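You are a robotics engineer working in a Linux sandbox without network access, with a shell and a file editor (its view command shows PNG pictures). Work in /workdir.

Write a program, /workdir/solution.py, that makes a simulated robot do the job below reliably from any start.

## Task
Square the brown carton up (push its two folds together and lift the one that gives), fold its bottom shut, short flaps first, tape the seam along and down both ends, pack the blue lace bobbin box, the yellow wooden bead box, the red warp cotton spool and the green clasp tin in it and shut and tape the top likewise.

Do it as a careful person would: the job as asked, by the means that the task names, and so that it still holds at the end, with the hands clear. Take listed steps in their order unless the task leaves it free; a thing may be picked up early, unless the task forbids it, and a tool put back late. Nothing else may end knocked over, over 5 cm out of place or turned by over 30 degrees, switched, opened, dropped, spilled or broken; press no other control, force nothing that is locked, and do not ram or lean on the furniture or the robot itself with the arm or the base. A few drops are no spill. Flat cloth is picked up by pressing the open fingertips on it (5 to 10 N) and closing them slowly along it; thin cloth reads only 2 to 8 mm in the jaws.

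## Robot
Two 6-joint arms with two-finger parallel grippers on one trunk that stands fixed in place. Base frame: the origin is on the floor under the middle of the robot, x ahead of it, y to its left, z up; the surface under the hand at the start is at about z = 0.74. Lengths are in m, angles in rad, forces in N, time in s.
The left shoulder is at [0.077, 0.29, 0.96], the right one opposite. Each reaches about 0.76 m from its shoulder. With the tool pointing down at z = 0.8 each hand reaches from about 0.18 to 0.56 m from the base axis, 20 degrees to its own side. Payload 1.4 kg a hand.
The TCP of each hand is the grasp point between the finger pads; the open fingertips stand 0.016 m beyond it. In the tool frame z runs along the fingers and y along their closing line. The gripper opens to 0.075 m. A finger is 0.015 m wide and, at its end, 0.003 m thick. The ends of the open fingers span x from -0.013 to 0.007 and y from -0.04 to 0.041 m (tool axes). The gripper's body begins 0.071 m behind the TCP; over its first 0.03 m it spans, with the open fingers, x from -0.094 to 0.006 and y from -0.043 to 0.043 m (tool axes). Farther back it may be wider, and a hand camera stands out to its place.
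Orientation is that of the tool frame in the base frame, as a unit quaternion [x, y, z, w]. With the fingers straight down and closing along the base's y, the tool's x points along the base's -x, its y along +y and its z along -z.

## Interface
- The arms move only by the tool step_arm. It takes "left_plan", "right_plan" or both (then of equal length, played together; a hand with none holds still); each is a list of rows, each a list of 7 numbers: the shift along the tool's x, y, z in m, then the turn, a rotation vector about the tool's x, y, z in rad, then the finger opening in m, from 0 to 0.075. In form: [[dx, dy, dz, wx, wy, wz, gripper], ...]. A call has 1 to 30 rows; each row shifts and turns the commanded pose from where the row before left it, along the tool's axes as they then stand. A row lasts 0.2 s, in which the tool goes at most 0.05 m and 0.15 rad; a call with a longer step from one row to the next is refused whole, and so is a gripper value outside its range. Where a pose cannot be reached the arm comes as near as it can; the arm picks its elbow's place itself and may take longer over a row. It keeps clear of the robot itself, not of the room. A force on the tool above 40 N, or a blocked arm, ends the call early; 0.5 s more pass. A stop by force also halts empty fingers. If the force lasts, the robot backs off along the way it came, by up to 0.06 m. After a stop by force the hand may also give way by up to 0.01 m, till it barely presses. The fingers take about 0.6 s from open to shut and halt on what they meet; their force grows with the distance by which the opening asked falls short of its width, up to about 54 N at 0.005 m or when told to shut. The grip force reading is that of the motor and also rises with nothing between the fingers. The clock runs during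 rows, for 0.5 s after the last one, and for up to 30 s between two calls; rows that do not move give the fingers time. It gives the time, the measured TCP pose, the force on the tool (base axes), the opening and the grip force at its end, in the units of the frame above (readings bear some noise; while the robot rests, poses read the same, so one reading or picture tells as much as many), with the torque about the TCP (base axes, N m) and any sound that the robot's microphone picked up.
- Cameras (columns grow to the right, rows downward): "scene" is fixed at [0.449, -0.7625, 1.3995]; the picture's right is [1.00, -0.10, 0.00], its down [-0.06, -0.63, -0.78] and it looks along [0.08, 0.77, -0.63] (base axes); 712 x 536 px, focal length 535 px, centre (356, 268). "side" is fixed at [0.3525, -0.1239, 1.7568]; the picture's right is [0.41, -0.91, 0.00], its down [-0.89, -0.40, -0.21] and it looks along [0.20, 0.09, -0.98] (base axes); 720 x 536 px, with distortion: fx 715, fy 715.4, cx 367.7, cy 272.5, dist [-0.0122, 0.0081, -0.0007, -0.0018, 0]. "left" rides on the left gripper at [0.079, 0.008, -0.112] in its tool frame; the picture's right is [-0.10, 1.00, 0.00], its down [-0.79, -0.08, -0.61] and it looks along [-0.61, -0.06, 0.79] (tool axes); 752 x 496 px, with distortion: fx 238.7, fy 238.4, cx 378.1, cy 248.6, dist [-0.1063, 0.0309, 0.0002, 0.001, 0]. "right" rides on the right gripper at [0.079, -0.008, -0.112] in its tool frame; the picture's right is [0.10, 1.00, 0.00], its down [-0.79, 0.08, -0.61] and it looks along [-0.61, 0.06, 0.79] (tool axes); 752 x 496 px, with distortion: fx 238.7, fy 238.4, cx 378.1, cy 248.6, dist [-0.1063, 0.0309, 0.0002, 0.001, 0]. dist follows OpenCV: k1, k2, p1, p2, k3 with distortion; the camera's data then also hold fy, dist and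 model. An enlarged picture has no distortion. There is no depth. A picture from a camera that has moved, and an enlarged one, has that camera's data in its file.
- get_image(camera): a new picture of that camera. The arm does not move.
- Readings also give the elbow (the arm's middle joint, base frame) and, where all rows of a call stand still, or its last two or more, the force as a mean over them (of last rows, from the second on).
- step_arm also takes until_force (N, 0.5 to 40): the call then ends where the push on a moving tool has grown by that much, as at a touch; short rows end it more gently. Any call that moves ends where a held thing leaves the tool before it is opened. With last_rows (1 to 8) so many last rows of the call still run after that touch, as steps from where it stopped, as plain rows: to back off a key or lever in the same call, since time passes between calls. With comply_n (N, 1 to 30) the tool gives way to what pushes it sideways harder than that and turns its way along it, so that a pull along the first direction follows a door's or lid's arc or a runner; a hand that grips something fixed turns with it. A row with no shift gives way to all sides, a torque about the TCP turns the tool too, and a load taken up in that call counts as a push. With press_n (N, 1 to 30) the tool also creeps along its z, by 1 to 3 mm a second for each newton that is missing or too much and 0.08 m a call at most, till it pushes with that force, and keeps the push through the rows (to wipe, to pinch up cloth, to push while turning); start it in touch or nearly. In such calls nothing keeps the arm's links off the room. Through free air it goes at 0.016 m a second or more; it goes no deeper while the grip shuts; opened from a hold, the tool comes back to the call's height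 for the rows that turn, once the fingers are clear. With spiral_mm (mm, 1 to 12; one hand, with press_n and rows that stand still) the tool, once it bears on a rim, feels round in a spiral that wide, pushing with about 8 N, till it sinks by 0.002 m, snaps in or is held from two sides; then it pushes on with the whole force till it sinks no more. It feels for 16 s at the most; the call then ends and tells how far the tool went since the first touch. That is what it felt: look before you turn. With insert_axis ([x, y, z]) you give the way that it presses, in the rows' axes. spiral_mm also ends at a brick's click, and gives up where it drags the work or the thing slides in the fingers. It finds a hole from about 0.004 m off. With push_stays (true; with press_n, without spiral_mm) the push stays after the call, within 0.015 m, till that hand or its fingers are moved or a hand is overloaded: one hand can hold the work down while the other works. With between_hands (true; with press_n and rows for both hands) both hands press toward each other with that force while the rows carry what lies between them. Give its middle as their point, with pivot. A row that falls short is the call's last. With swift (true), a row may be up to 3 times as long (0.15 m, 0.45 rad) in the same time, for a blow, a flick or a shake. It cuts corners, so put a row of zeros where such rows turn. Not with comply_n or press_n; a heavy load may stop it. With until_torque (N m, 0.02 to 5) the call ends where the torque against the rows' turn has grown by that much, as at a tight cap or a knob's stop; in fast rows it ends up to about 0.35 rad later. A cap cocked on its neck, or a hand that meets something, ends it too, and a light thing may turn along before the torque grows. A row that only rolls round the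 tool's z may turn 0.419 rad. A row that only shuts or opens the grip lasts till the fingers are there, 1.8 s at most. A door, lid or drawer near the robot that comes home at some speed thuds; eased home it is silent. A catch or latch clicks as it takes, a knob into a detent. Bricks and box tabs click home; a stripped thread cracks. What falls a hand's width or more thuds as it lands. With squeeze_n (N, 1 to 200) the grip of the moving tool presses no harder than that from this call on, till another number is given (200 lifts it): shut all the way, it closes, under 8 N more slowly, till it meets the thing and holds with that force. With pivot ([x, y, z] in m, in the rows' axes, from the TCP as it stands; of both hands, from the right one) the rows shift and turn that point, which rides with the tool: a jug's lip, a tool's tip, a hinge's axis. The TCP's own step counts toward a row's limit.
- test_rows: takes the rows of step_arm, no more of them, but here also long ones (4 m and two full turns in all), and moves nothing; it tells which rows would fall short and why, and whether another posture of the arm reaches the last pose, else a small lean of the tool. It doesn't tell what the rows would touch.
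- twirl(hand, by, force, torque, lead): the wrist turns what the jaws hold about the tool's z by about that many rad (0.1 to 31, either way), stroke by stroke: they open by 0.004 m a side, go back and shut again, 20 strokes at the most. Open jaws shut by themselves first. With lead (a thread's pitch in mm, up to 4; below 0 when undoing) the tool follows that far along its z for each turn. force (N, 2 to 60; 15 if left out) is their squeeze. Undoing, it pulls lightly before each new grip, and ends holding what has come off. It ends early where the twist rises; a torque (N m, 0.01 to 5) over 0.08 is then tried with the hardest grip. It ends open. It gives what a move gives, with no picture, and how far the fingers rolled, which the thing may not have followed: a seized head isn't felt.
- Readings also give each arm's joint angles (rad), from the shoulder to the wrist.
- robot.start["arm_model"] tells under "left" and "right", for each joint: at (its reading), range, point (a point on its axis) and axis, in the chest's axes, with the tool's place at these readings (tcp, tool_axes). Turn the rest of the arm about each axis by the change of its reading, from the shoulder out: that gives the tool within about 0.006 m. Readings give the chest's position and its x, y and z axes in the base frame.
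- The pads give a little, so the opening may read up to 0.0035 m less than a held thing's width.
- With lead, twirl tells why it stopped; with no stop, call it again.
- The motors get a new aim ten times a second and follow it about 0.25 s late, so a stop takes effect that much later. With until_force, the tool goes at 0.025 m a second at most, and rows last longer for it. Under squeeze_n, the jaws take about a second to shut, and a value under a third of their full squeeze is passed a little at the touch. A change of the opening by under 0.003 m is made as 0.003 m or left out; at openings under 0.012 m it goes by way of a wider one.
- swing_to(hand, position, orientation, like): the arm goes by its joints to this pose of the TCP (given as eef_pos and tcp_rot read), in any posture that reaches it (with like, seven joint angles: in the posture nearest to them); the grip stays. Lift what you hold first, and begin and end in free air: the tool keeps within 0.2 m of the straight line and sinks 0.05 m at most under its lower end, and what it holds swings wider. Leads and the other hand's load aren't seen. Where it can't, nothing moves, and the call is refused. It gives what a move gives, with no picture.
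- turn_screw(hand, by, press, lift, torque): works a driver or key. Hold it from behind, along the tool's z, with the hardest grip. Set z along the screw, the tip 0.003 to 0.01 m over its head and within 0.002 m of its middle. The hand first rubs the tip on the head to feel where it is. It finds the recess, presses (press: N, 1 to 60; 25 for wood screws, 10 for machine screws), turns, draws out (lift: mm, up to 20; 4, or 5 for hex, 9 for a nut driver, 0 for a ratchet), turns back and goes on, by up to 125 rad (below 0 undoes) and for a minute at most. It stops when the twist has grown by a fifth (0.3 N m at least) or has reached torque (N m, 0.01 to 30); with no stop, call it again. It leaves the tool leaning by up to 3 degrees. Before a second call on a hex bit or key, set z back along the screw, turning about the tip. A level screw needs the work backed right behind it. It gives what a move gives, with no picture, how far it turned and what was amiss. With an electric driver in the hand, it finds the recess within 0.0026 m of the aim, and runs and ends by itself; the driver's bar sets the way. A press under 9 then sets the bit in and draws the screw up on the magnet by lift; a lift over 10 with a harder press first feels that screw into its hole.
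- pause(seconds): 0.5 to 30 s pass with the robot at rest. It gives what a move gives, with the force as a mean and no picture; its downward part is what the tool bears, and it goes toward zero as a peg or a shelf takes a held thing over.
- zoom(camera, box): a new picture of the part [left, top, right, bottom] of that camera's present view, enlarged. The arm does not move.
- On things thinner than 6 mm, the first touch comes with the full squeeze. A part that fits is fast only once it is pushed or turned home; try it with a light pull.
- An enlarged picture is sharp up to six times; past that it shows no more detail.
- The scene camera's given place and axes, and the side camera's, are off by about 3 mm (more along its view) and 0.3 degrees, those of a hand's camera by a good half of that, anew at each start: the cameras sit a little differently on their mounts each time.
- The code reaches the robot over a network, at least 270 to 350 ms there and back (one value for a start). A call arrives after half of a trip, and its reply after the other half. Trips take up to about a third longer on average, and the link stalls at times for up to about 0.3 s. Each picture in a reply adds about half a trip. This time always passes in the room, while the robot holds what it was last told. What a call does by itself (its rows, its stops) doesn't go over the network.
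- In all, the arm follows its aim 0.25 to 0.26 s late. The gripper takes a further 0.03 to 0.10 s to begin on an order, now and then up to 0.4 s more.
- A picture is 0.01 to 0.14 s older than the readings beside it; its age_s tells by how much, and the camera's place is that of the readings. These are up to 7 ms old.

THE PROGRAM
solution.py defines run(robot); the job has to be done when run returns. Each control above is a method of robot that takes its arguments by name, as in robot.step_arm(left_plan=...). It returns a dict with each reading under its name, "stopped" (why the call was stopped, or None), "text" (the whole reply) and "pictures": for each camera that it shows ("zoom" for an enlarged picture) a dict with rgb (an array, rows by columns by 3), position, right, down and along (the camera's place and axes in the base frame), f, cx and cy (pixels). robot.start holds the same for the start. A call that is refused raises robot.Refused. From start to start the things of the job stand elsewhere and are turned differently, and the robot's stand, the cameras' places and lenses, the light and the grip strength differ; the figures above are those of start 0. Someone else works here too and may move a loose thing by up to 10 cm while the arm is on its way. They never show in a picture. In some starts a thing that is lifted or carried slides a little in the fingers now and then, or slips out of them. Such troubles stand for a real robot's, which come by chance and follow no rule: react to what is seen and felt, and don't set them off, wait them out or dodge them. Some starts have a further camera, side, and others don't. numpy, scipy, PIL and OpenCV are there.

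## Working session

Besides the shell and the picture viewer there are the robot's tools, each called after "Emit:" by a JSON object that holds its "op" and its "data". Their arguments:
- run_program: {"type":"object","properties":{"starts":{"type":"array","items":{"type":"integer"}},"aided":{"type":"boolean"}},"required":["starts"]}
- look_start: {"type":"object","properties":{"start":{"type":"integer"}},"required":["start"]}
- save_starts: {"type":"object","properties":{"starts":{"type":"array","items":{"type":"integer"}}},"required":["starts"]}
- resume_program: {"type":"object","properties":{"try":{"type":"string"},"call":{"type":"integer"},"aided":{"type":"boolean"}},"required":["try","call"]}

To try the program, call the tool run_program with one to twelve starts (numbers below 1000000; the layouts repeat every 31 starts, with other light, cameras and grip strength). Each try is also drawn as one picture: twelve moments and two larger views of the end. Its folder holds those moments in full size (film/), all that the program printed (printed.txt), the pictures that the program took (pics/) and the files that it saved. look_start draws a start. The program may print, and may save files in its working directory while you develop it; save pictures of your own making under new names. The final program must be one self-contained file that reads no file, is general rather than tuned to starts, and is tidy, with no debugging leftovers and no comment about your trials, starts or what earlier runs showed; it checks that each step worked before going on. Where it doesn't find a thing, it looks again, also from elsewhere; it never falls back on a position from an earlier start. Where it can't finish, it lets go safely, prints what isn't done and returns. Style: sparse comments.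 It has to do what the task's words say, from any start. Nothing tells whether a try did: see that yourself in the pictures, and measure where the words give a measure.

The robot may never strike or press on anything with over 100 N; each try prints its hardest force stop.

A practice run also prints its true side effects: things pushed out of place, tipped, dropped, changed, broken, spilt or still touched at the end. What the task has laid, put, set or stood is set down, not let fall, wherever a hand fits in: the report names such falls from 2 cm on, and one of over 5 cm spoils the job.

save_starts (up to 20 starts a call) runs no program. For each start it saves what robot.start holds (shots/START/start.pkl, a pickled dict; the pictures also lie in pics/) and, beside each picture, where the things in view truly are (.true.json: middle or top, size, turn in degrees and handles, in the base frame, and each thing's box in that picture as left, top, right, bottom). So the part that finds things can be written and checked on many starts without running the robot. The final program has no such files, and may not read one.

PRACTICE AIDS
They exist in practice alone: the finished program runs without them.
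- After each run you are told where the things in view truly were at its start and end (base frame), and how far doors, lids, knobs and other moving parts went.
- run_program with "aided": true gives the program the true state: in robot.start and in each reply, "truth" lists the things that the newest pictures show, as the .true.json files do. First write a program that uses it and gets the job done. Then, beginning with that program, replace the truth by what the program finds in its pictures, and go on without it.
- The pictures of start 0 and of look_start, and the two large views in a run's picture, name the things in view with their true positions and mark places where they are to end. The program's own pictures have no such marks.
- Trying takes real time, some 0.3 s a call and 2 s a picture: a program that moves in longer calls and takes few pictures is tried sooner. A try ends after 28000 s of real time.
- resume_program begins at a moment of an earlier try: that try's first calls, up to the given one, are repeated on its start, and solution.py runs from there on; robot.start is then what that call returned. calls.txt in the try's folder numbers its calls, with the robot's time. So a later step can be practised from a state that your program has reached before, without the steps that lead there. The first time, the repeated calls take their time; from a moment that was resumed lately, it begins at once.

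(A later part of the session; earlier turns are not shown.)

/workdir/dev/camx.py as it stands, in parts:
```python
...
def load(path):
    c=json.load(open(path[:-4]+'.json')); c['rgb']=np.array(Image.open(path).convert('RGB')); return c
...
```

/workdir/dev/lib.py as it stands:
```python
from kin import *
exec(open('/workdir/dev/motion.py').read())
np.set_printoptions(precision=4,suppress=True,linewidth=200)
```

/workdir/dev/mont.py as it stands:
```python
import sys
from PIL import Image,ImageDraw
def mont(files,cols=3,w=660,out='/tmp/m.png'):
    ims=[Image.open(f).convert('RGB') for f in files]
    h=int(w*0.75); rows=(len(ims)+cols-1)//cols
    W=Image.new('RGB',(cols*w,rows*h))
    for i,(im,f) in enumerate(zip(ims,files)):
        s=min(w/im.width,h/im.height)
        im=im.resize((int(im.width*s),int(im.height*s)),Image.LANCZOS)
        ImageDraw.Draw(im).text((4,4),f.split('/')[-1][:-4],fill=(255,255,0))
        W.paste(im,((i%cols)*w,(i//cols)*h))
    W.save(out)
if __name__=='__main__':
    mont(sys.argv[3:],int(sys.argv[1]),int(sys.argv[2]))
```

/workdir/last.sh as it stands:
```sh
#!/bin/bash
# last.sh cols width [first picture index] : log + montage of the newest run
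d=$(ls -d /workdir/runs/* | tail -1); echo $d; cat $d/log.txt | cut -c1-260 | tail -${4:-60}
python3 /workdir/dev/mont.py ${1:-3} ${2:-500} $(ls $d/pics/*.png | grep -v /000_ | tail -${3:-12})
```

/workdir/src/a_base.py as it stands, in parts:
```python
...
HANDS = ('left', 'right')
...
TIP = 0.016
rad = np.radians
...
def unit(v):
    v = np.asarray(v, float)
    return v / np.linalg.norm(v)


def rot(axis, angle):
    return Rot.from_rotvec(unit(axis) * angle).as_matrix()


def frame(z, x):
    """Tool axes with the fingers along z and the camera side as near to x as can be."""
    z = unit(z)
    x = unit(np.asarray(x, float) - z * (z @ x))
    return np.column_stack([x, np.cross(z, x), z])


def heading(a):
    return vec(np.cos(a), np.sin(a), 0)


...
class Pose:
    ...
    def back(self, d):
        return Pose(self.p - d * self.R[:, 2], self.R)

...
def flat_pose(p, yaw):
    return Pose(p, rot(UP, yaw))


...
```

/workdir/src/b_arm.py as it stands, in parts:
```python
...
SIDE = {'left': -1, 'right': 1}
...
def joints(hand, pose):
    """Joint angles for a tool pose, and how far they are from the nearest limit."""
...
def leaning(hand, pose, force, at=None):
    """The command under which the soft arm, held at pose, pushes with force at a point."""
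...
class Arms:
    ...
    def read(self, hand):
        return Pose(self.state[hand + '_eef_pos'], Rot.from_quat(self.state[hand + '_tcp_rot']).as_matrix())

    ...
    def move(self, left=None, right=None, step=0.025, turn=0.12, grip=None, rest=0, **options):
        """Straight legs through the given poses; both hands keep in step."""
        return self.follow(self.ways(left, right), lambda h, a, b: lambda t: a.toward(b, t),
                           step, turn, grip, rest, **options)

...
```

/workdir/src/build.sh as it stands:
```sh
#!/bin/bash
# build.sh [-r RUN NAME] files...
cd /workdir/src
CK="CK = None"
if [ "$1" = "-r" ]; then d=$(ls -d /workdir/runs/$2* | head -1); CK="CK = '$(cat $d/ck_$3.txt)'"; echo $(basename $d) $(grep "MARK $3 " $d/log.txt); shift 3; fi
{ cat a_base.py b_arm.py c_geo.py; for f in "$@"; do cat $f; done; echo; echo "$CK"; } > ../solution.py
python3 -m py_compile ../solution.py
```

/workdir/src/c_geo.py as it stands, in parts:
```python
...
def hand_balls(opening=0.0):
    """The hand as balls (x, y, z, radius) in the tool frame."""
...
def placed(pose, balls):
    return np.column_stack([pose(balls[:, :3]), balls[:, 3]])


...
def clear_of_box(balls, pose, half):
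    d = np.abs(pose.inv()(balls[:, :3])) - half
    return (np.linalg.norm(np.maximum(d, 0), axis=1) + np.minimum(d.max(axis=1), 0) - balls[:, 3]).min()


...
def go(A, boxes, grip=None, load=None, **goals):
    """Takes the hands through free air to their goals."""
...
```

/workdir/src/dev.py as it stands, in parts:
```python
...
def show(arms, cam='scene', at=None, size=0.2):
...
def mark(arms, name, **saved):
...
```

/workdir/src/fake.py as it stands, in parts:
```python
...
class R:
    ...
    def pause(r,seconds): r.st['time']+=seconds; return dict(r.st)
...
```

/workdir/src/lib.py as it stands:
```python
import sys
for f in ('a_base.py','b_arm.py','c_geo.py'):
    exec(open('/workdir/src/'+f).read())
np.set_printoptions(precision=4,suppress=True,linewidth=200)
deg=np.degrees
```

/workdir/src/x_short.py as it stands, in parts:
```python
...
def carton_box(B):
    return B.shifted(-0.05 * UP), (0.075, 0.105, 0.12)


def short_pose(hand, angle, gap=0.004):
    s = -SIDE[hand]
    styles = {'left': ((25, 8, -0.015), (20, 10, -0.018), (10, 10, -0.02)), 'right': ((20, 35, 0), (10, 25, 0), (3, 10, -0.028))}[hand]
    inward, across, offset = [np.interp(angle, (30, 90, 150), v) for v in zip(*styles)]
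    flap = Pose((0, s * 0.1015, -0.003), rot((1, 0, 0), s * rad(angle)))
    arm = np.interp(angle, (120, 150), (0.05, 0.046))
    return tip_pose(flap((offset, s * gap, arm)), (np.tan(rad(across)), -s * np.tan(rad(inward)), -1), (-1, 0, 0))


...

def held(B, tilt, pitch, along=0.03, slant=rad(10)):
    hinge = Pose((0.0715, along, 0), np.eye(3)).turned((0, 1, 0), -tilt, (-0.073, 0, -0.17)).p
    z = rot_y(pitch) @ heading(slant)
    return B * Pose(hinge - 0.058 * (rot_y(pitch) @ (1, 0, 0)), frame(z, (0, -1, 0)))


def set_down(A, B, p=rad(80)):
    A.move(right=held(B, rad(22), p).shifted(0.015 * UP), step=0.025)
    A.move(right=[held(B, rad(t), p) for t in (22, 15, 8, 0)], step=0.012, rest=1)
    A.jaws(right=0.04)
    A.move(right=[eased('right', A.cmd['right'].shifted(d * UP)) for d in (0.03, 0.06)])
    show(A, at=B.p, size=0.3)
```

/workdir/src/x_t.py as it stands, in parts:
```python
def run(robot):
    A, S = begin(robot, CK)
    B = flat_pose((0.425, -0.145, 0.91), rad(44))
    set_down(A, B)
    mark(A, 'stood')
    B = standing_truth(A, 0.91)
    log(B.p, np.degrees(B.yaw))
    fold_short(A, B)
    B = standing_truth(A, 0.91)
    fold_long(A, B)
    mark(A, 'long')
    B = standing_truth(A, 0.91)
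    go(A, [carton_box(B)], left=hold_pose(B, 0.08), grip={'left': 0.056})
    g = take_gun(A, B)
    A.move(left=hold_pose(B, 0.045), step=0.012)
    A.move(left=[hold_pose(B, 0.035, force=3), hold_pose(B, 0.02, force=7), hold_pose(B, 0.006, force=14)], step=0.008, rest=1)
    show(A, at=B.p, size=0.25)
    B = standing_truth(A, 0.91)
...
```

```bash
cd /workdir; ./last.sh 4 400 12 80 | grep -v route
```

```text
/workdir/runs/040_start24
#44 t99 r [448 -81 968] e[0 -0 1|1 -0 0] F[-3 -3 -1] o2.1 
#45 t101 r [449 -81 968] e[1 0 1|0 0 0] F[-3 -2 -1] o40.0 
#46 t102 r [448 -80 1027] e[-0 1 -0|0 0 0] F[5 2 3] o40.0 
   PIC47 bb=2 bt=0 bw=90 fb=0 lb=-0 lt=-0 lw=90 rb=0 rt=-0 rw=90 carton[0.372, -0.196, 0.86] -43.0 90
#48 t104 r [448 -80 1027] e[-0 0 -0|0 0 0] F[1 -1 -0] o40.0 
== MARK stood call 48
[ 0.42  -0.143  0.91 ] 47.38594403038882
#49 t110 l [301 -58 974] e[-2 0 2|-0 0 -0] F[2 -2 1] o0.0 
#49 t110 r [518 -245 970] e[0 0 0|0 -0 0] F[4 -1 1] o0.0 
#50 t115 l [367 -102 903] e[24 2 21|0 -8 1] F[-1 -3 24] o0.0 
#50 t115 r [456 -212 882] e[-3 8 0|2 1 -0] F[-5 2 1] o0.0 
   PIC52 bb=19 bw=88 fb=-1 ft=-1 lb=124 lt=-0 lw=92 rb=143 rt=0 rw=92 carton[0.388, -0.181, 0.86] -44.0 91
#53 t125 l [362 -116 1031] e[-0 1 3|-0 -0 0] F[-4 6 -4] o0.0 
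#53 t125 r [458 -187 1027] e[1 -0 -1|-0 -0 -0] F[-5 -0 -2] o0.0 
   PIC54 bb=2 bw=93 fb=-1 ft=1 lb=73 lt=-1 lw=87 rb=87 rt=1 rw=87 carton[0.381, -0.182, 0.86] -41.0 90
#55 t131 l [476 -27 921] e[-3 1 2|-0 -0 -0] F[0 0 2] o0.0 
#55 t131 r [344 -203 975] e[-1 0 1|1 -0 -0] F[0 -1 1] o0.0 
#56 t132 l [476 -27 920] e[-3 1 2|-0 0 -0] F[1 1 1] o0.0 
#56 t132 r [344 -203 975] e[-1 0 0|1 -0 0] F[0 -1 0] o0.0 
#57 t134 l [461 -46 915] e[11 6 -3|1 -2 3] F[7 4 -1] o0.0 
#57 t134 r [376 -165 966] e[-10 -1 -3|-0 2 0] F[-5 -6 3] o0.0 
#58 t137 l [486 -37 915] e[24 10 1|2 -4 5] F[9 7 -0] o0.0 
#58 t137 r [380 -146 920] e[-19 4 9|3 4 2] F[-8 -12 17] o0.0 
#60 t143 l [480 -27 921] e[1 1 2|-0 -0 0] F[1 -0 1] o0.0 
#60 t143 r [367 -180 980] e[1 0 -2|-0 0 -0] F[3 1 -1] o0.0 
   PIC61 bb=1 bt=7 bw=88 fb=2 ft=-1 lb=73 lt=-1 lw=92 rb=85 rw=92 carton[0.401, -0.174, 0.86] -43.0 90
#62 t145 l [478 -26 971] e[-1 2 -1|-0 0 0] F[-0 1 -3] o0.0 
#62 t145 r [346 -203 922] e[-0 1 -0|-0 0 -0] F[0 0 2] o0.0 
#63 t147 l [448 -63 965] e[17 6 3|0 -3 3] F[5 6 2] o0.0 
#63 t147 r [360 -182 918] e[-8 -2 -5|-1 2 0] F[-6 -5 1] o0.0 
#64 t150 l [449 -73 910] e[28 8 9|0 -5 6] F[7 7 3] o0.0 
#64 t150 r [350 -186 913] e[-13 -3 -5|-1 4 0] F[-5 -8 3] o0.0 
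#66 t156 l [458 -49 981] e[-1 2 2|-0 -0 0] F[-2 1 -1] o0.0 
#66 t156 r [345 -204 920] e[-1 -0 -2|-0 0 0] F[-0 -0 -0] o0.0 
   PIC67 bb=3 bt=6 bw=92 fb=1 ft=1 lb=73 lt=-1 lw=88 rb=84 rw=88 carton[0.372, -0.212, 0.86] -41.0 90
#68 t157 r [345 -204 920] e[-1 -0 -2|-0 0 0] F[1 -1 0] o0.0 
== MARK long call 68
#69 t161 l [352 -103 1004] e[-3 1 3|-1 0 -0] F[1 -2 2] o55.9 
#70 t164 r [339 -514 842] e[-1 2 -0|0 0 -0] F[-5 3 0] o49.9 
#71 t166 r [341 -515 762] e[1 2 -0|0 -0 -0] F[0 1 1] o49.9 
#72 t168 r [340 -516 761] e[0 1 -1|0 0 -0] F[-2 0 2] o21.8 
#73 t171 r [389 -562 763] e[1 0 1|0 -0 -1] F[2 -4 3] o21.8 
#74 t173 r [388 -562 763] e[1 -0 1|0 -1 -1] F[-1 0 -1] o49.9 
#75 t175 r [387 -560 838] e[-1 2 -4|0 0 -0] F[1 -0 -2] o49.9 
#76 t180 r [385 -565 833] e[-0 -0 -2|-0 0 0] F[-0 1 0] o49.9 
#77 t182 r [402 -537 763] e[-1 -0 1|-0 0 0] F[-3 1 4] o49.9 
#78 t184 r [403 -537 762] e[0 -1 -0|-0 0 -0] F[3 -3 4] o21.8 
#79 t186 r [401 -543 902] e[-2 -6 -10|-2 1 -0] F[-0 0 -6] o21.8 
#80 t188 l [353 -102 970] e[-3 2 3|-1 0 -0] F[0 -0 2] o55.9 
#81 t191 l [343 -93 923] e[6 -11 23|-4 -2 -0] F[-7 8 22] o55.9 
   PIC82 bb=3 bt=5 bw=93 fb=1 ft=3 lb=73 lt=-1 lw=87 rb=84 carton[0.389, -0.211, 0.86] -37.0 90 pe gun[0.412, -0.491, 0.907] 58.0 1
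   !!MARGIN right 1.6 row 22 [-20.  49.  26.  73.  27. -56.]
#83 t198 r [578 -250 1041] e[-5 -2 -12|0 4 -1] F[5 -2 -2] o21.8 
== MARK gun call 83
#84 t200 r [558 -233 1042] e[20 -16 -6|-6 -6 -2] F[3 -3 -6] o21.8 
#85 t203 r [558 -233 1096] e[20 -18 -6|-7 -6 -2] F[-1 -1 -7] o21.8 
#86 t207 r [450 -168 1094] e[-6 -2 -12|-0 4 -1] F[2 0 -3] o21.8 
   PIC87 bb=3 bt=4 bw=93 fb=1 ft=3 lb=73 lt=-1 lw=87 rb=85 carton[0.389, -0.212, 0.86] -37.0 90 pe gun[0.453, -0.191, 1.045] -111.0 84
#88 t208 r [450 -167 1094] e[-6 -2 -12|-0 4 -1] F[3 -0 -3] o21.8 
== MARK top call 88
#89 t210 l [360 -101 952] e[-2 0 1|-0 0 -0] F[0 -0 -2] o55.9 
#90 t213 l [428 -82 962] e[-3 -3 12|-2 -1 -2] F[-5 2 4] o0.0 
#91 t216 l [435 -83 944] e[5 -18 46|-10 -4 -3] F[-3 8 25] o0.0 
   PIC92 bb=-13 bt=17 bw=93 fb=1 lb=71 lt=-1 lw=87 rb=85 rw=87 carton[0.414, -0.212, 0.863] -45.0 93 pe gun[0.46, -0.19, 1.05] -93.0 85
#93 t222 r [263 -24 1062] e[6 -13 -3|-5 -2 -2] F[8 -3 -1] o21.8 
   PIC94 bb=-19 bt=9 bw=93 fb=-55 lb=88 lt=3 lw=87 rb=80 rw=87 carton[0.261, -0.092, 0.916] -101.0 117 pe gun[0.293, -0.065, 1.044] -41.0 88
#95 t224 r [263 -24 1062] e[6 -13 -3|-5 -2 -2] F[5 -3 0] o21.8 
== MARK edge call 95
#96 t227 r [242 -14 1051] e[-1 3 -4|1 2 1] F[2 0 -1] o21.8 
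   PIC97 bb=-11 bt=9 bw=92 fb=-73 lb=85 lt=3 lw=88 rb=75 rw=88 carton[0.264, -0.096, 0.91] -105.0 120 pe gun[0.272, -0.056, 1.044] -43.0 88
#98 t230 r [247 -17 1010] e[4 -1 18|-4 -4 0] F[3 1 13] o21.8 
   PIC99 bb=-12 bt=9 bw=90 fb=-98 ft=1 lb=86 lt=2 lw=90 rb=71 carton[0.262, -0.099, 0.91] -105.0 119 pe gun[0.276, -0.061, 1.013] -43.0 88
#100 t232 r [247 -17 1009] e[4 -1 18|-4 -4 0] F[1 0 12] o21.8 
== MARK down call 100
```

View /tmp/m.png

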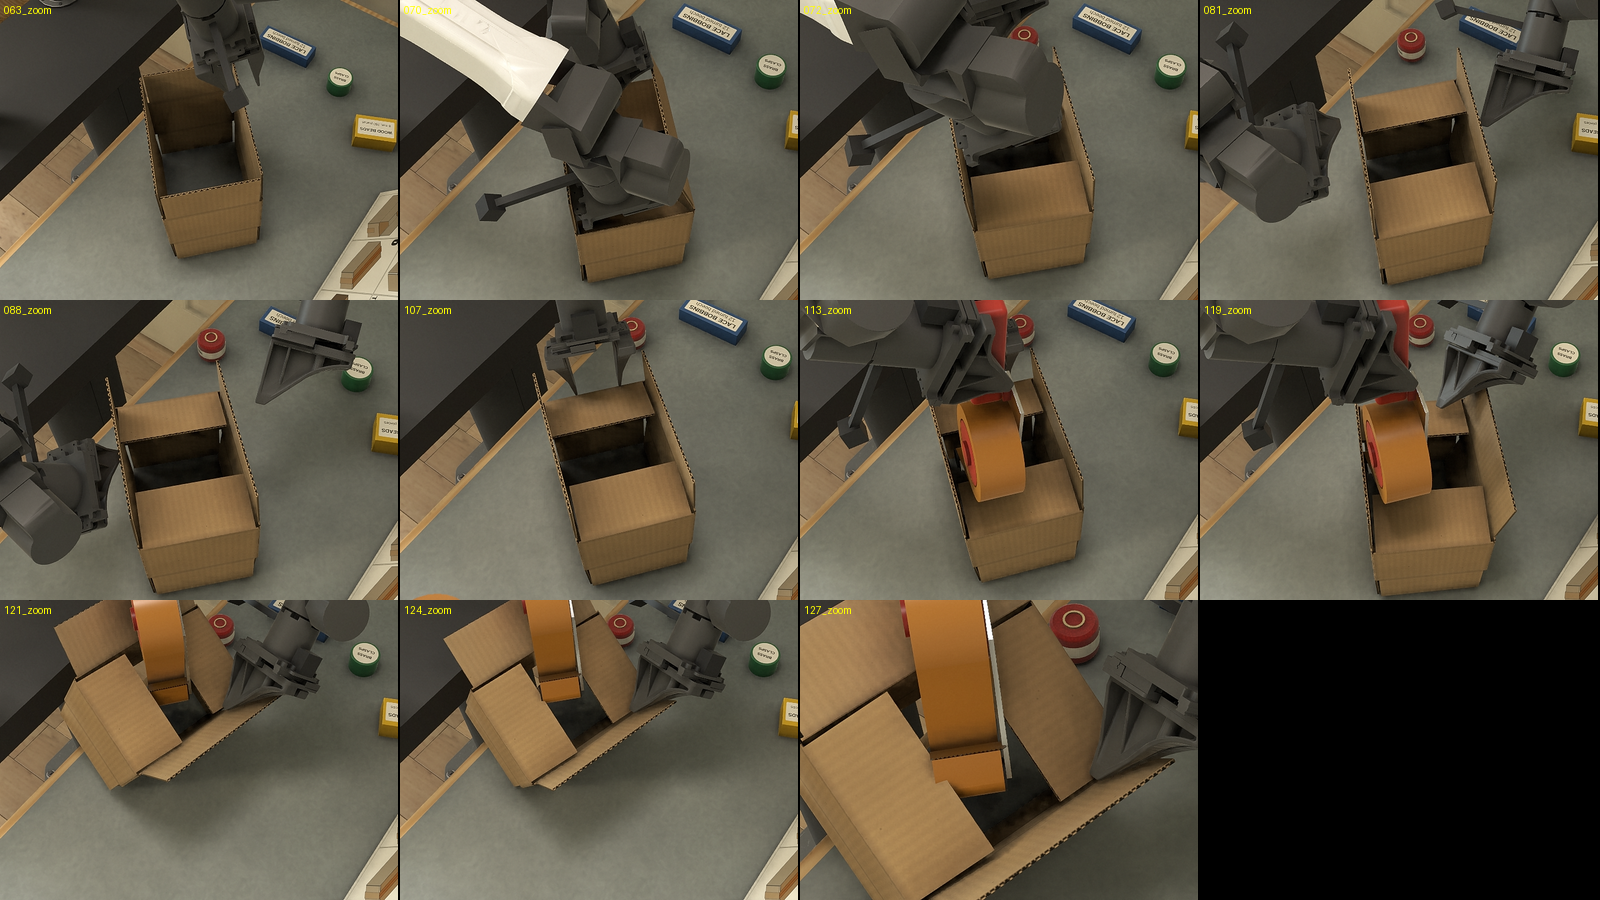

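```bash
cat > /tmp/s6.py <<'E'
import sys; sys.path.insert(0,'/workdir/src')
from lib import *
import itertools
def pose(hand,angle,inward,across,offset,twist,opening,arm=0.045,gap=0.003):
    s=-SIDE[hand]
    flap=Pose((0,s*0.1015,-0.003),rot((1,0,0),s*rad(angle)))
    z=unit((np.tan(rad(across)),-s*np.tan(rad(inward)),-1))
    out=unit(np.cross(z,heading(rad(twist)))); out*=np.sign(out[1])*s
    R=frame(z,-heading(rad(twist)))
    return Pose(flap((offset,s*gap,arm))+out*opening/2,R).back(TIP)
for (x,y,yaw) in ((0.425,-0.145,44),(0.425,-0.145,30),(0.42,-0.12,20)):
  for hand in HANDS:
    res=[]
    for inward,across,offset,twist in itertools.product((15,20,25,30),(0,10,20,30,40),(-0.03,-0.02,-0.01,0,0.01,0.02),(-10,0,10)):
        m=c=9
        for rim in (0.91,0.846):
            B=flat_pose((x,y,rim),rad(yaw))
            for a,o in((0,0.065),(45,0.065),(90,0.065),(120,0.06),(152,0.03)):
                P=pose(hand,a,inward,across,offset,twist,o)
                m=min(m,joints(hand,B*P)[1])
                if rim>0.9:
                    b=placed(P,hand_balls(o))
                    c=min(c,*[clear_of_box(b,flat_pose((xx,0,-0.015),0),(0.0015,0.1,0.085)) for xx in(-0.0715,0.0715)])
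        res.append((round(min(deg(m)*3,c*1000)),inward,across,offset,twist,round(deg(m)),round(c*1000)))
    print(x,y,yaw,hand,sorted(res,reverse=True)[:6])
E
python3 /tmp/s6.py
```

```text
0.425 -0.145 44 left [(26, 30, 30, 0.01, -10, 26, 26), (25, 30, 30, 0.01, 0, 15, 25), (25, 25, 30, 0.01, 0, 14, 25), (24, 30, 20, -0.01, 0, 17, 24), (24, 30, 10, -0.02, 10, 11, 24), (23, 30, 40, 0.02, 0, 10, 23)]
0.425 -0.145 44 right [(23, 30, 40, 0.02, 0, 12, 23), (22, 30, 40, 0.02, -10, 13, 22), (21, 25, 40, 0.02, 0, 20, 21), (21, 20, 30, 0.02, 10, 7, 21), (21, 20, 30, 0.01, 10, 9, 21), (21, 20, 30, 0.01, 0, 9, 21)]
0.425 -0.145 30 left [(28, 30, 30, 0.01, 10, 26, 28), (26, 30, 30, 0.01, -10, 47, 26), (25, 30, 30, 0.01, 0, 36, 25), (25, 25, 30, 0.01, 10, 26, 25), (25, 25, 30, 0.01, 0, 36, 25), (24, 30, 20, -0.01, 10, 28, 24)]
0.425 -0.145 30 right [(28, 30, 30, 0.01, -10, 17, 28), (26, 30, 30, 0.01, 10, 16, 26), (25, 30, 30, 0.01, 0, 17, 25), (25, 25, 30, 0.01, 0, 22, 25), (25, 25, 30, 0.01, -10, 23, 25), (23, 30, 40, 0.02, 0, 35, 23)]
0.42 -0.12 20 left [(28, 30, 30, 0.01, 10, 41, 28), (26, 30, 30, 0.01, -10, 55, 26), (25, 30, 30, 0.01, 0, 50, 25), (25, 25, 30, 0.01, 10, 40, 25), (25, 25, 30, 0.01, 0, 51, 25), (24, 30, 20, -0.01, 10, 42, 24)]
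0.42 -0.12 20 right [(28, 30, 30, 0.01, -10, 34, 28), (26, 30, 30, 0.01, 10, 33, 26), (25, 30, 30, 0.01, 0, 34, 25), (25, 25, 30, 0.01, 0, 37, 25), (25, 25, 30, 0.01, -10, 37, 25), (24, 30, 20, -0.01, 0, 19, 24)]
```

```bash
cd /tmp; sed -i 's/((15,20,25,30),(0,10,20,30,40),(-0.03,-0.02,-0.01,0,0.01,0.02),(-10,0,10))/((18,),(10,15,20,25,30,35,40),(-0.02,-0.01,-0.005,0,0.005,0.01,0.015,0.02),(-20,-10,0,10,20))/; s/(152,0.03)/(157,0.022)/; s/arm=0.045/arm=0.042/' s6.py; python3 s6.py
```

```text
0.425 -0.145 44 left [(25, 18, 30, 0.015, -10, 25, 25), (23, 18, 25, 0.005, -10, 27, 23), (22, 18, 35, 0.02, -10, 23, 22), (22, 18, 25, 0.005, 0, 16, 22), (22, 18, 25, 0, 0, 15, 22), (21, 18, 30, 0.02, -10, 26, 21)]
0.425 -0.145 44 right [(25, 18, 30, 0.015, 10, 12, 25), (22, 18, 35, 0.02, 10, 22, 22), (21, 18, 30, 0.02, 10, 11, 21), (21, 18, 30, 0.015, 20, 13, 21), (21, 18, 30, 0.01, 0, 13, 21), (20, 18, 30, 0.015, 0, 12, 20)]
0.425 -0.145 30 left [(25, 18, 30, 0.015, -10, 39, 25), (23, 18, 25, 0.005, -10, 37, 23), (22, 18, 35, 0.02, -10, 40, 22), (22, 18, 25, 0.005, 0, 37, 22), (22, 18, 25, 0, 0, 36, 22), (21, 18, 30, 0.02, -10, 39, 21)]
0.425 -0.145 30 right [(25, 18, 30, 0.015, 10, 29, 25), (23, 18, 25, 0.005, 10, 21, 23), (22, 18, 35, 0.02, 10, 37, 22), (22, 18, 25, 0.005, 0, 21, 22), (22, 18, 25, 0, 0, 22, 22), (21, 18, 30, 0.02, 10, 28, 21)]
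0.42 -0.12 20 left [(25, 18, 30, 0.015, -10, 48, 25), (23, 18, 25, 0.005, -10, 45, 23), (22, 18, 35, 0.02, -10, 51, 22), (22, 18, 25, 0.005, 0, 46, 22), (22, 18, 25, 0, 0, 46, 22), (21, 18, 30, 0.02, -10, 48, 21)]
0.42 -0.12 20 right [(25, 18, 30, 0.015, 10, 40, 25), (23, 18, 25, 0.005, 10, 33, 23), (22, 18, 35, 0.02, 10, 48, 22), (22, 18, 25, 0.005, 0, 33, 22), (22, 18, 25, 0, 0, 33, 22), (21, 18, 30, 0.02, 10, 40, 21)]
```

```bash
cd /workdir/src; python3 - <<'E'
s=open('x_short.py').read()
a=s.index('def short_pose'); b=s.index('def held')
s=s[:a]+'''def short_pose(B, hand, angle, gap=0.003, push=0, arm=0.043, opening=0.065):
    s = -SIDE[hand]
    R = frame((np.tan(rad(30)), -s * np.tan(rad(20)), -1), -heading(rad(-10 * s)))
    F = Pose((0, s * 0.1015, -0.003), rot((1, 0, 0), s * rad(angle)))
    tip = F((0.015, s * gap, arm))
    P = B * Pose(tip + s * R[:, 1] * opening / 2, R).back(TIP)
    return leaning(hand, P, (B * F).R @ (0, -s * push, 0), B(tip))


def fold_short(A, B):
    at = lambda h, *a, **k: short_pose(B, h, *a, **k)
    plan = (0, 0), (10, 2.5), (20, 4.2), (30, 3.8), (45, 3.5), (60, 3.2), (75, 3.2), (90, 3.3), (115, 3.5)
    go(A, [carton_box(B)], left=at('left', 0, 0.03), right=at('right', 0, 0.03, arm=-0.012), grip={'left': 0.065, 'right': 0.065})
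    A.move([at('left', a, push=f) for a, f in plan],
           [at('right', 0, push=max(0, f * np.cos(rad(a))), arm=-0.012) for a, f in plan], step=0.01)
    show(A, at=B.p, size=0.25)
    shut = {h: at(h, 157, 0.0015, opening=0.021) for h in HANDS}
    A.move(shut['left'], at('right', 0, 0.02), grip={'left': 0.021}, step=0.02, rest=1)
    show(A, at=B.p, size=0.25)
    A.move([leaning('left', shut['left'], -max(0, f * np.cos(rad(a))) * B.R[:, 1]) for a, f in plan],
           [at('right', a, push=f) for a, f in plan], step=0.01)
    show(A, at=B.p, size=0.25)
    A.move(right=shut['right'], grip={'right': 0.021}, step=0.02, rest=1)
    A.robot.pause(seconds=4)
    show(A, at=B.p, size=0.25)
    A.move(*[[at(h, a) for a in (115, 90, 70)] + [at(h, 70).back(0.05)] for h in HANDS], grip={'left': 0.065, 'right': 0.065}, step=0.02)
    show(A, at=B.p, size=0.25)


'''+s[b:]
open('x_short.py','w').write(s)
s=open('x_t.py').read()
s=s.replace("""    B = flat_pose((0.425, -0.145, 0.91), rad(44))
    set_down(A, B)
    mark(A, 'stood')
""","")
s=s.replace("    fold_short(A, B)\n","    fold_short(A, B)\n    mark(A, 'short')\n")
open('x_t.py','w').write(s)
E
./build.sh -r 040 stood dev.py x_short.py x_long.py x_t.py; python3 fake.py 24 "standing_truth=lambda A,r: flat_pose((0.42,-0.143,r),rad(47))"
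```

```text
040_start24 == MARK stood call 48
   !!MARGIN right -5.3 row 2 [ -1.  62.  18.  93.  56. -51.]
== MARK short call 61
== MARK long call 75
== MARK gun call 90
== MARK top call 95
== MARK edge call 102
== MARK down call 107
#107 t118 r [247 16 992] e[-0 0 0|0 -0 -0] F[0 -1 -0] o0.0 ['']
```

Emit:
{"op": "resume_program", "data": {"try": "040_start24", "call": 48, "aided": true}}

```text
start 24: the program ran to its end; ended at 236 s after 59 calls; force stops 0; side effects: tape gun is still touched; carton back bottom is still touched; picture: runs/041_start24/film.png
truly, at the start (base frame, m): brown carton middle [0.395, -0.1, 0.741], turned -90.0 degrees; blue lace bobbin box middle [0.352, 0.221, 0.754], turned -176.0 degrees; brown carton inside top [0.35, -0.1, 0.813], turned -90.0 degrees; yellow wooden bead box middle [0.601, 0.135, 0.758], turned -154.0 degrees; red warp cotton spool middle [0.259, 0.109, 0.761], turned -59.0 degrees; green clasp tin middle [0.489, 0.201, 0.757], turned -168.0 degrees; brown carton left bottom flap middle [0.313, -0.07, 0.747], turned to 0.0 degrees (shut 90.0, open 0.0); brown carton front bottom flap middle [0.31, -0.1, 0.741], turned to 0.0 degrees (shut 90.0, open 0.0); brown carton left wall middle [0.395, -0.07, 0.747], turned to 2.0 degrees (shut 90.0, open 0.0); brown carton back bottom flap middle [0.309, -0.24, 0.75], turned to 0.0 degrees (shut 90.0, open 0.0); brown carton back wall middle [0.395, -0.24, 0.75], turned to 178.0 degrees (shut 90.0, open 0.0); brown carton left top flap middle [0.477, -0.07, 0.747], turned to 0.0 degrees (shut 90.0, open 0.0); brown carton front top flap middle [0.48, -0.1, 0.741], turned to 0.0 degrees (shut 90.0, open 0.0); brown carton back top flap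 middle [0.48, -0.24, 0.75], turned to 0.0 degrees (shut 90.0, open 0.0); red tape gun middle [0.414, -0.486, 0.769], turned 10.0 degrees; door lever middle [0.089, 0.522, 1.021], turned to -0.0 degrees (shut 0.0, open 40.0)
truly, at the end (base frame, m): brown carton middle [0.369, -0.218, 0.86], turned -44.0 degrees; blue lace bobbin box middle [0.352, 0.221, 0.754], turned -176.0 degrees; brown carton inside top [0.419, -0.166, 0.904], turned -44.0 degrees; yellow wooden bead box middle [0.601, 0.135, 0.758], turned -154.0 degrees; red warp cotton spool middle [0.259, 0.109, 0.761], turned -59.0 degrees; green clasp tin middle [0.489, 0.201, 0.757], turned -168.0 degrees; brown carton left bottom flap middle [0.37, -0.117, 0.901], turned to 98.1 degrees (shut 90.0, open 0.0); brown carton back bottom flap middle [0.487, -0.087, 0.924], turned to -66.3 degrees (shut 90.0, open 0.0); red tape gun middle [0.252, -0.032, 1.009], turned -47.0 degrees; brown carton back wall middle [0.464, -0.111, 0.859], turned to 87.3 degrees (shut 90.0, open 0.0); brown carton left wall middle [0.343, -0.094, 0.86], turned to 92.6 degrees (shut 90.0, open 0.0); brown carton front bottom flap middle [0.387, -0.2, 0.935], turned to 44.8 degrees (shut 90.0, open 0.0); brown carton right bottom flap middle [0.463, -0.211, 0.905], turned to 93.0 degrees (shut 90.0, open 0.0); brown carton back top flap middle [0.468, -0.106, 0.775], turned to -10.2 degrees (shut 90.0, open 0.0); brown carton left top flap middle [0.343, -0.094, 0.778], turned to -0.0 degrees (shut 90.0, open 0.0); brown carton right wall middle [0.49, -0.235, 0.86], turned to 92.7 degrees (shut 90.0, open 0.0)
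truly, parts that move: brown carton left bottom flap turns from 90 (shut) to 0 (open) degrees: 0 at the start, 0 to 161.3 on the way, 98.1 at the end; brown carton front bottom flap turns from 90 (shut) to 0 (open) degrees: 0 at the start, 0 to 91.1 on the way, 44.8 at the end; brown carton left wall turns from 90 (shut) to 0 (open) degrees: 2 at the start, 2 to 92.7 on the way, 92.6 at the end; brown carton back bottom flap turns from 90 (shut) to 0 (open) degrees: 0 at the start, -66.3 to 13.8 on the way, -66.3 at the end; brown carton back wall turns from 90 (shut) to 0 (open) degrees: 178 at the start, 87.3 to 178 on the way, 87.3 at the end; brown carton left top flap turns from 90 (shut) to 0 (open) degrees: 0 at the start, 0 to 0 on the way, -0 at the end; brown carton front top flap turns from 90 (shut) to 0 (open) degrees: 0 at the start, -1.7 to 14.8 on the way, 4.9 at the end; brown carton back top flap turns from 90 (shut) to 0 (open) degrees: 0 at the start, -10.7 to 11.2 on the way, -10.2 at the end
```

```bash
cd /workdir; ./last.sh 5 320 15 90 | grep -v route
```

```text
/workdir/runs/041_start24
[ 0.42  -0.143  0.91 ] 47.38594403038882
#49 t108 l [305 -21 956] e[-1 -1 1|-1 1 -0] F[-2 3 -1] o65.5 
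#49 t108 r [553 -246 902] e[2 0 2|0 -0 0] F[3 -1 1] o65.0 
#50 t113 l [355 -67 897] e[6 -6 6|-2 -2 1] F[-2 4 2] o65.5 
#50 t113 r [534 -229 900] e[2 -1 -0|0 -0 -0] F[-4 -0 -1] o65.0 
   PIC51 bb=2 bt=0 bw=90 fb=0 lb=130 lt=-0 lw=90 rb=2 rt=-0 rw=90 carton[0.374, -0.196, 0.861] -42.0 90
   !!MARGIN right -7.7 row 2 [ -0.  64.  14.  96.  56. -52.]
#52 t115 l [355 -68 884] e[1 1 5|-0 -1 -0] F[0 1 4] o21.3 ['right hand out of reach, approached as far as the arm can: row 3 (row 3: joint 4 at its end (1 is at the shoul']
#52 t115 r [543 -239 952] e[-1 1 -3|0 -0 -0] F[-1 0 1] o65.0 
   PIC53 bb=0 bt=1 bw=94 fb=0 ft=1 lb=158 lt=-0 lw=86 rb=1 rw=86 carton[0.365, -0.184, 0.86] -43.0 90
#54 t120 l [355 -64 876] e[1 6 -3|2 -0 0] F[1 4 0] o21.3 
#54 t120 r [511 -192 916] e[6 15 24|7 -2 -1] F[2 -6 27] o65.3 
   PIC55 bb=-13 bt=11 bw=96 fb=0 lb=160 lt=-0 lw=84 rb=74 rt=-0 rw=84 carton[0.371, -0.17, 0.86] -42.0 90
#56 t122 r [498 -196 884] e[-0 7 6|3 -0 -0] F[-0 1 4] o20.8 
   PIC58 bb=-1 bt=3 bw=92 fb=0 lb=161 lt=-0 lw=88 rb=156 rt=-0 rw=88 carton[0.373, -0.18, 0.86] -43.0 90
#59 t130 l [328 -77 965] e[-1 -2 -6|-0 1 -0] F[-1 2 -2] o64.5 
#59 t130 r [496 -226 969] e[1 1 -2|0 0 0] F[-6 1 -1] o65.5 
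   PIC60 bb=-1 bw=92 fb=0 ft=2 lb=98 lt=-0 lw=88 rb=93 rt=-0 rw=88 carton[0.371, -0.181, 0.86] -43.0 90
#61 t131 r [496 -226 969] e[1 1 -2|0 0 0] F[-3 0 -2] o65.5 
== MARK short call 61
#62 t136 l [472 -31 916] e[-1 -1 -2|-1 1 -0] F[0 1 2] o0.0 
#62 t136 r [334 -202 972] e[-0 -2 -3|-0 0 1] F[2 -1 2] o0.0 
#63 t137 l [471 -31 915] e[-2 -1 -3|-0 1 -0] F[-0 1 -0] o0.0 
#63 t137 r [334 -202 972] e[-1 -2 -3|-0 0 1] F[2 -1 0] o0.0 
#64 t139 l [454 -50 908] e[11 4 -10|1 -1 3] F[7 3 -2] o0.0 
#64 t139 r [366 -164 966] e[-11 -1 -3|0 2 1] F[-6 -6 2] o0.0 
#65 t142 l [461 -46 907] e[6 2 -8|1 -0 2] F[1 3 -1] o0.0 
#65 t142 r [386 -142 924] e[-3 7 13|4 0 1] F[-2 -5 13] o0.0 
#67 t148 l [473 -31 914] e[0 -2 -4|-0 1 0] F[-3 2 1] o0.0 
#67 t148 r [357 -179 980] e[2 -0 -3|-0 -0 -0] F[3 -1 0] o0.0 
   PIC68 bb=-1 bt=1 bw=93 fb=51 lb=98 lt=-0 lw=87 rb=93 rt=-0 rw=87 carton[0.38, -0.166, 0.86] -44.0 90
#69 t150 l [474 -30 964] e[1 -1 -7|-0 1 0] F[-1 -0 -2] o0.0 
#69 t150 r [334 -202 921] e[0 -1 -1|-0 0 -0] F[-0 -1 1] o0.0 
#70 t152 l [444 -67 959] e[20 4 -3|0 -3 3] F[8 5 2] o0.0 
#70 t152 r [350 -182 916] e[-9 -3 -7|-1 2 0] F[-2 -6 1] o0.0 
#71 t155 l [440 -74 898] e[26 8 -3|2 -4 5] F[7 6 3] o0.0 
#71 t155 r [337 -185 911] e[-15 -3 -7|-1 4 1] F[-8 -6 1] o0.0 
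#73 t160 l [452 -53 975] e[0 -1 -4|-0 1 0] F[-6 2 -1] o0.0 
#73 t160 r [332 -204 917] e[-2 -3 -5|-1 0 0] F[-1 -1 -1] o0.0 
   PIC74 bb=2 bt=0 bw=93 fb=50 ft=1 lb=98 lt=-0 lw=87 rb=93 rw=87 carton[0.35, -0.204, 0.86] -42.0 90
#75 t162 r [332 -204 917] e[-2 -3 -5|-1 0 0] F[-0 -0 -1] o0.0 
== MARK long call 75
#76 t166 l [335 -98 998] e[-2 -2 -3|-0 1 0] F[2 -4 1] o55.6 
#77 t169 r [342 -515 840] e[2 2 -2|0 0 0] F[-0 1 0] o49.4 
#78 t171 r [342 -516 761] e[2 1 -1|0 -0 -0] F[0 0 0] o49.4 
#79 t173 r [342 -516 761] e[2 1 -1|0 0 0] F[-0 1 2] o21.8 
#80 t175 r [391 -562 761] e[3 -1 -1|0 -1 -0] F[1 -2 2] o21.8 
#81 t178 r [391 -563 762] e[3 -1 -1|0 -1 -0] F[-0 0 0] o49.9 
#82 t180 r [389 -561 836] e[2 1 -6|0 -0 -0] F[1 0 -1] o49.9 
#83 t185 r [387 -566 830] e[2 -0 -4|-0 0 1] F[0 -1 0] o49.9 
#84 t187 r [406 -540 761] e[2 -3 -1|-1 -0 1] F[-1 -2 4] o49.9 
#85 t189 r [405 -538 760] e[2 -2 -2|-0 0 -0] F[1 -3 3] o21.8 
#86 t191 r [404 -543 899] e[1 -7 -13|-2 1 0] F[-1 2 -6] o21.8 
#87 t192 l [336 -98 966] e[-1 -2 -1|-1 1 -0] F[-1 -1 3] o55.6 
#88 t196 l [328 -100 927] e[10 -26 26|-8 -2 0] F[-5 6 23] o55.6 
   PIC89 bb=2 bt=-6 bw=93 fb=90 ft=9 lb=98 lt=-0 lw=87 rb=93 carton[0.354, -0.199, 0.86] -44.0 90 pe gun[0.414, -0.492, 0.907] 59.0 1
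#90 t202 r [544 -253 1041] e[-6 -1 -13|0 4 -1] F[6 -2 -4] o21.8 
== MARK gun call 90
#91 t205 r [524 -235 1040] e[17 -17 -7|-6 -5 -2] F[4 -5 -4] o21.6 
#92 t207 r [525 -234 1092] e[18 -18 -9|-6 -5 -2] F[2 -3 -7] o21.6 
#93 t211 r [434 -160 1113] e[6 -1 7|1 -3 0] F[3 -2 6] o21.6 
   PIC94 bb=2 bt=-9 bw=92 fb=91 ft=15 lb=109 lt=-0 lw=88 rb=97 carton[0.349, -0.205, 0.858] -44.0 89 pe gun[0.441, -0.185, 1.067] -58.0 88
#95 t213 r [434 -159 1113] e[6 -0 7|1 -3 0] F[2 -1 6] o21.6 
== MARK top call 95
#96 t215 l [339 -89 947] e[-2 -3 -5|-0 1 -0] F[0 0 -2] o55.6 
#97 t217 l [405 -72 956] e[-6 -3 6|-2 1 -1] F[-6 3 7] o0.0 
#98 t220 l [411 -69 921] e[-1 -13 22|-6 1 -1] F[-3 5 17] o0.0 
   PIC99 bb=-66 bt=-6 bw=92 fb=91 lb=105 lt=-0 lw=88 rb=96 rw=88 carton[0.352, -0.201, 0.858] -46.0 89 pe gun[0.44, -0.183, 1.067] -59.0 88
#100 t227 r [242 13 1063] e[-1 -2 -4|-0 0 0] F[0 1 -3] o21.6 
   PIC101 bb=-65 bt=-10 bw=92 fb=54 lb=98 lt=-0 lw=88 rb=93 rw=88 carton[0.351, -0.203, 0.86] -46.0 90 pe gun[0.265, -0.024, 1.035] -41.0 90
#102 t229 r [241 14 1061] e[-2 -1 -6|0 1 0] F[-0 -0 -3] o21.6 
== MARK edge call 102
#103 t232 r [227 15 1047] e[-4 7 -9|3 3 2] F[0 3 -3] o21.6 
   PIC104 bb=-65 bt=-11 bw=87 fb=47 lb=98 lt=-0 lw=93 rb=93 rw=93 carton[0.358, -0.21, 0.86] -46.0 90 pe gun[0.251, -0.031, 1.037] -47.0 88
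#105 t234 r [229 12 1004] e[-1 5 12|-5 -3 3] F[-7 7 12] o22.1 
   PIC106 bb=-66 bt=-10 bw=87 fb=45 lb=98 lt=-0 lw=93 rb=93 rw=93 carton[0.369, -0.218, 0.86] -44.0 90 pe gun[0.252, -0.032, 1.009] -47.0 87
#107 t236 r [229 12 1004] e[-1 5 12|-5 -3 3] F[-7 7 10] o22.1 
== MARK down call 107
```

View /tmp/m.png

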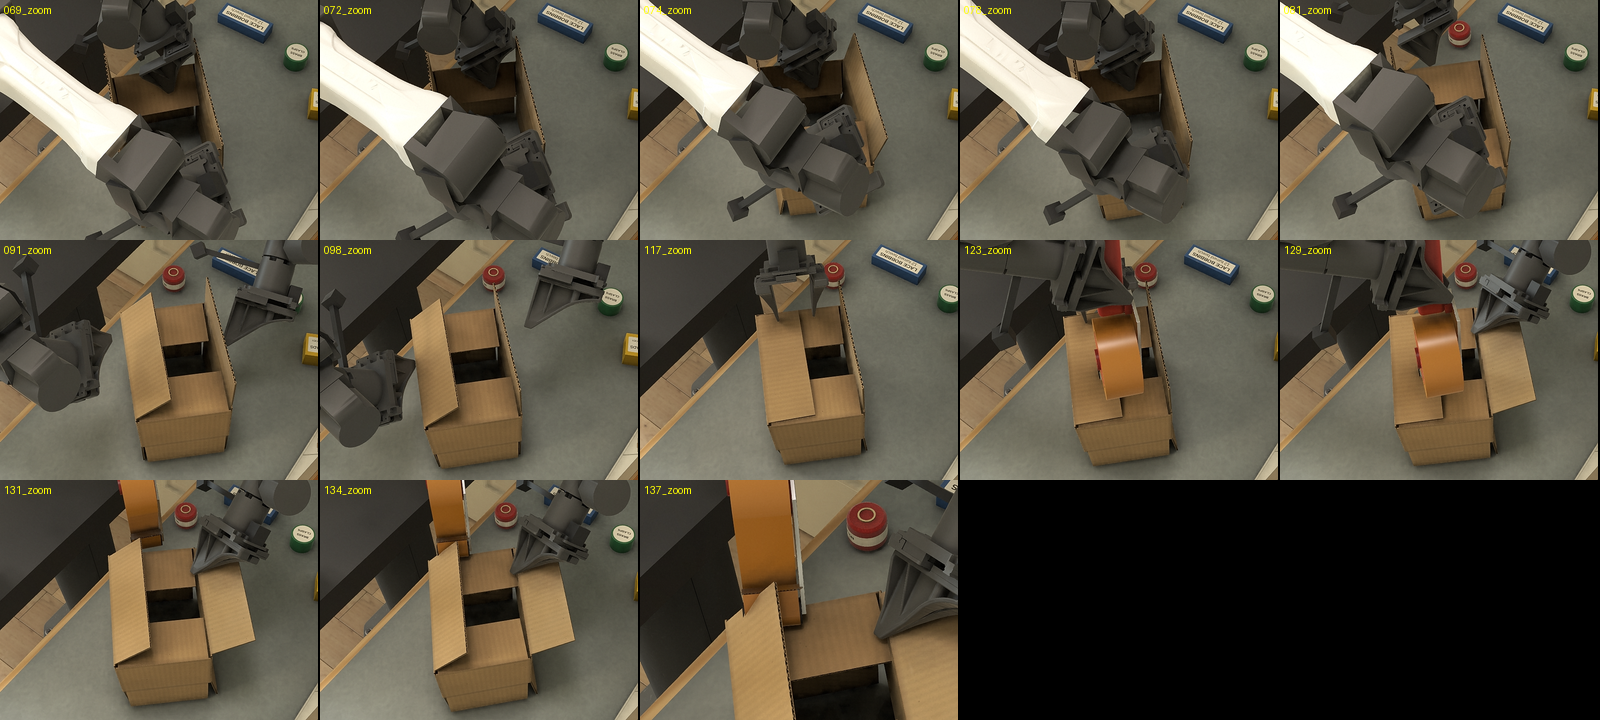

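```bash
cd /workdir; cat shots/24/pics/000_right.json | tr -d ' \n'; echo; python3 - <<'E'
import json
d=json.load(open('/workdir/shots/24/pics/000_right.true.json'))
print({k:v for k,v in d.items() if k!='things'})
for t in d['things']: print(t)
E
ls runs/041*/pics | head -5; cat runs/041*/pics/069_zoom.json | tr -d ' \n'
```

```text
{"position":[0.2383,-0.1135,1.0645],"right":[-0.1015,0.9948,-0.002],"down":[0.7834,0.0812,0.6163],"along":[0.6133,0.061,-0.7876],"f":238.7,"cx":378.1,"cy":248.6,"fy":238.4,"dist":[-0.1063,0.0309,0.0002,0.001,0],"model":"radial","age_s":0.034}
{'time_s': 0.0}
{'name': 'brown carton', 'centre': [0.395, -0.1, 0.741], 'size': [0.2, 0.1, 0.003], 'yaw': -90.0, 'tilt': 0, 'foot_top_z': [0.74, 0.743]}
{'name': 'blue lace bobbin box', 'centre': [0.352, 0.221, 0.754], 'size': [0.115, 0.04, 0.028], 'yaw': -176.0, 'tilt': 0, 'foot_top_z': [0.74, 0.768], 'box': [559, 152, 647, 235]}
{'name': 'brown carton inside', 'top': [0.35, -0.1, 0.813], 'size': [0.188, 0.128], 'yaw': -90.0}
{'name': 'yellow wooden bead box', 'centre': [0.601, 0.135, 0.758], 'size': [0.075, 0.05, 0.036], 'yaw': -154.0, 'tilt': 0, 'foot_top_z': [0.74, 0.776]}
{'name': 'red warp cotton spool', 'centre': [0.259, 0.109, 0.761], 'size': [0.047, 0.047, 0.043], 'yaw': -59.0, 'tilt': 0, 'foot_top_z': [0.74, 0.783], 'box': [540, 90, 604, 142]}
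{'name': 'green clasp tin', 'centre': [0.489, 0.201, 0.757], 'size': [0.049, 0.049, 0.035], 'yaw': -168.0, 'tilt': 0, 'foot_top_z': [0.74, 0.775], 'box': [521, 249, 558, 282]}
{'name': 'brown carton left bottom flap', 'centre': [0.313, -0.07, 0.747], 'handles': [[0.286, -0.092, 0.748]], 'moves': 'turns', 'axis': [0.0, -1.0, 0.03], 'pivot': [0.348, -0.07, 0.747], 'now': 0.0, 'shut_open': [90.0, 0.0], 'box': [352, 100, 471, 173]}
{'name': 'brown carton front bottom flap', 'centre': [0.31, -0.1, 0.741], 'handles': [[0.282, -0.068, 0.741]], 'moves': 'turns', 'axis': [0.0, 1.0, 0.0], 'pivot': [0.345, -0.1, 0.741], 'now': 0.0, 'shut_open': [90.0, 0.0], 'box': [301, 91, 471, 157]}
{'name': 'brown carton left wall', 'centre': [0.395, -0.07, 0.747], 'moves': 'turns', 'axis': [-1.0, 0.0, 0.0], 'pivot': [0.395, -0.14, 0.748], 'now': 2.0, 'shut_open': [90.0, 0.0], 'box': [348, 160, 455, 229]}
{'name': 'brown carton back bottom flap', 'centre': [0.309, -0.24, 0.75], 'handles': [[0.282, -0.272, 0.75]], 'moves': 'turns', 'axis': [0.0, -1.0, 0.0], 'pivot': [0.345, -0.24, 0.75], 'now': 0.0, 'shut_open': [90.0, 0.0], 'box': [175, 75, 351, 163]}
{'name': 'brown carton back wall', 'centre': [0.395, -0.24, 0.75], 'moves': 'turns', 'axis': [-1.0, 0.0, 0.0], 'pivot': [0.395, -0.34, 0.748], 'now': 178.0, 'shut_open': [90.0, 0.0], 'box': [195, 139, 351, 225]}
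{'name': 'brown carton left top flap', 'centre': [0.477, -0.07, 0.747], 'handles': [[0.504, -0.07, 0.747]], 'moves': 'turns', 'axis': [0.0, 1.0, -0.03], 'pivot': [0.441, -0.07, 0.747], 'now': 0.0, 'shut_open': [90.0, 0.0], 'box': [348, 221, 435, 260]}
{'name': 'brown carton front top flap', 'centre': [0.48, -0.1, 0.741], 'handles': [[0.508, -0.1, 0.741]], 'moves': 'turns', 'axis': [0.0, -1.0, 0.0], 'pivot': [0.445, -0.1, 0.741], 'now': 0.0, 'shut_open': [90.0, 0.0], 'box': [345, 221, 349, 254]}
{'name': 'brown carton back top flap', 'centre': [0.48, -0.24, 0.75], 'handles': [[0.508, -0.24, 0.75]], 'moves': 'turns', 'axis': [0.0, 1.0, 0.0], 'pivot': [0.445, -0.24, 0.75], 'now': 0.0, 'shut_open': [90.0, 0.0], 'box': [221, 210, 345, 257]}
{'name': 'red tape gun', 'centre': [0.414, -0.486, 0.769], 'size': [0.307, 0.125, 0.058], 'yaw': 10.0, 'tilt': 0, 'foot_top_z': [0.74, 0.798], 'handles': [[0.325, -0.519, 0.769]], 'box': [-265, -46, 184, 286]}
{'name': 'door lever', 'centre': [0.089, 0.522, 1.021], 'handles': [[0.058, 0.444, 1.022]], 'moves': 'turns', 'axis': [0.0, -1.0, 0.0], 'pivot': [0.128, 0.502, 1.02], 'now': -0.0, 'shut_open': [0.0, 40.0]}
069_zoom.json
069_zoom.png
072_zoom.json
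072_zoom.png
074_zoom.json
{"position":[0.7082,-0.4441,1.6203],"right":[0.8122,0.5834,0.0],"down":[0.4933,-0.6867,-0.534],"along":[-0.3116,0.4337,-0.8455],"f":1170.1,"cx":440.5,"cy":226.3,"age_s":0.096}
```

```bash
cd /workdir; python3 - <<'E'
from PIL import Image
W=Image.new('RGB',(6*280,6*211))
for s in range(31):
    im=Image.open(f'/workdir/shots/{s}/pics/000_scene.png').convert('RGB').resize((280,211),Image.LANCZOS); W.paste(im,((s%6)*280,(s//6)*211))
W.save('/tmp/m.png')
E
```

```text
(no output)
```

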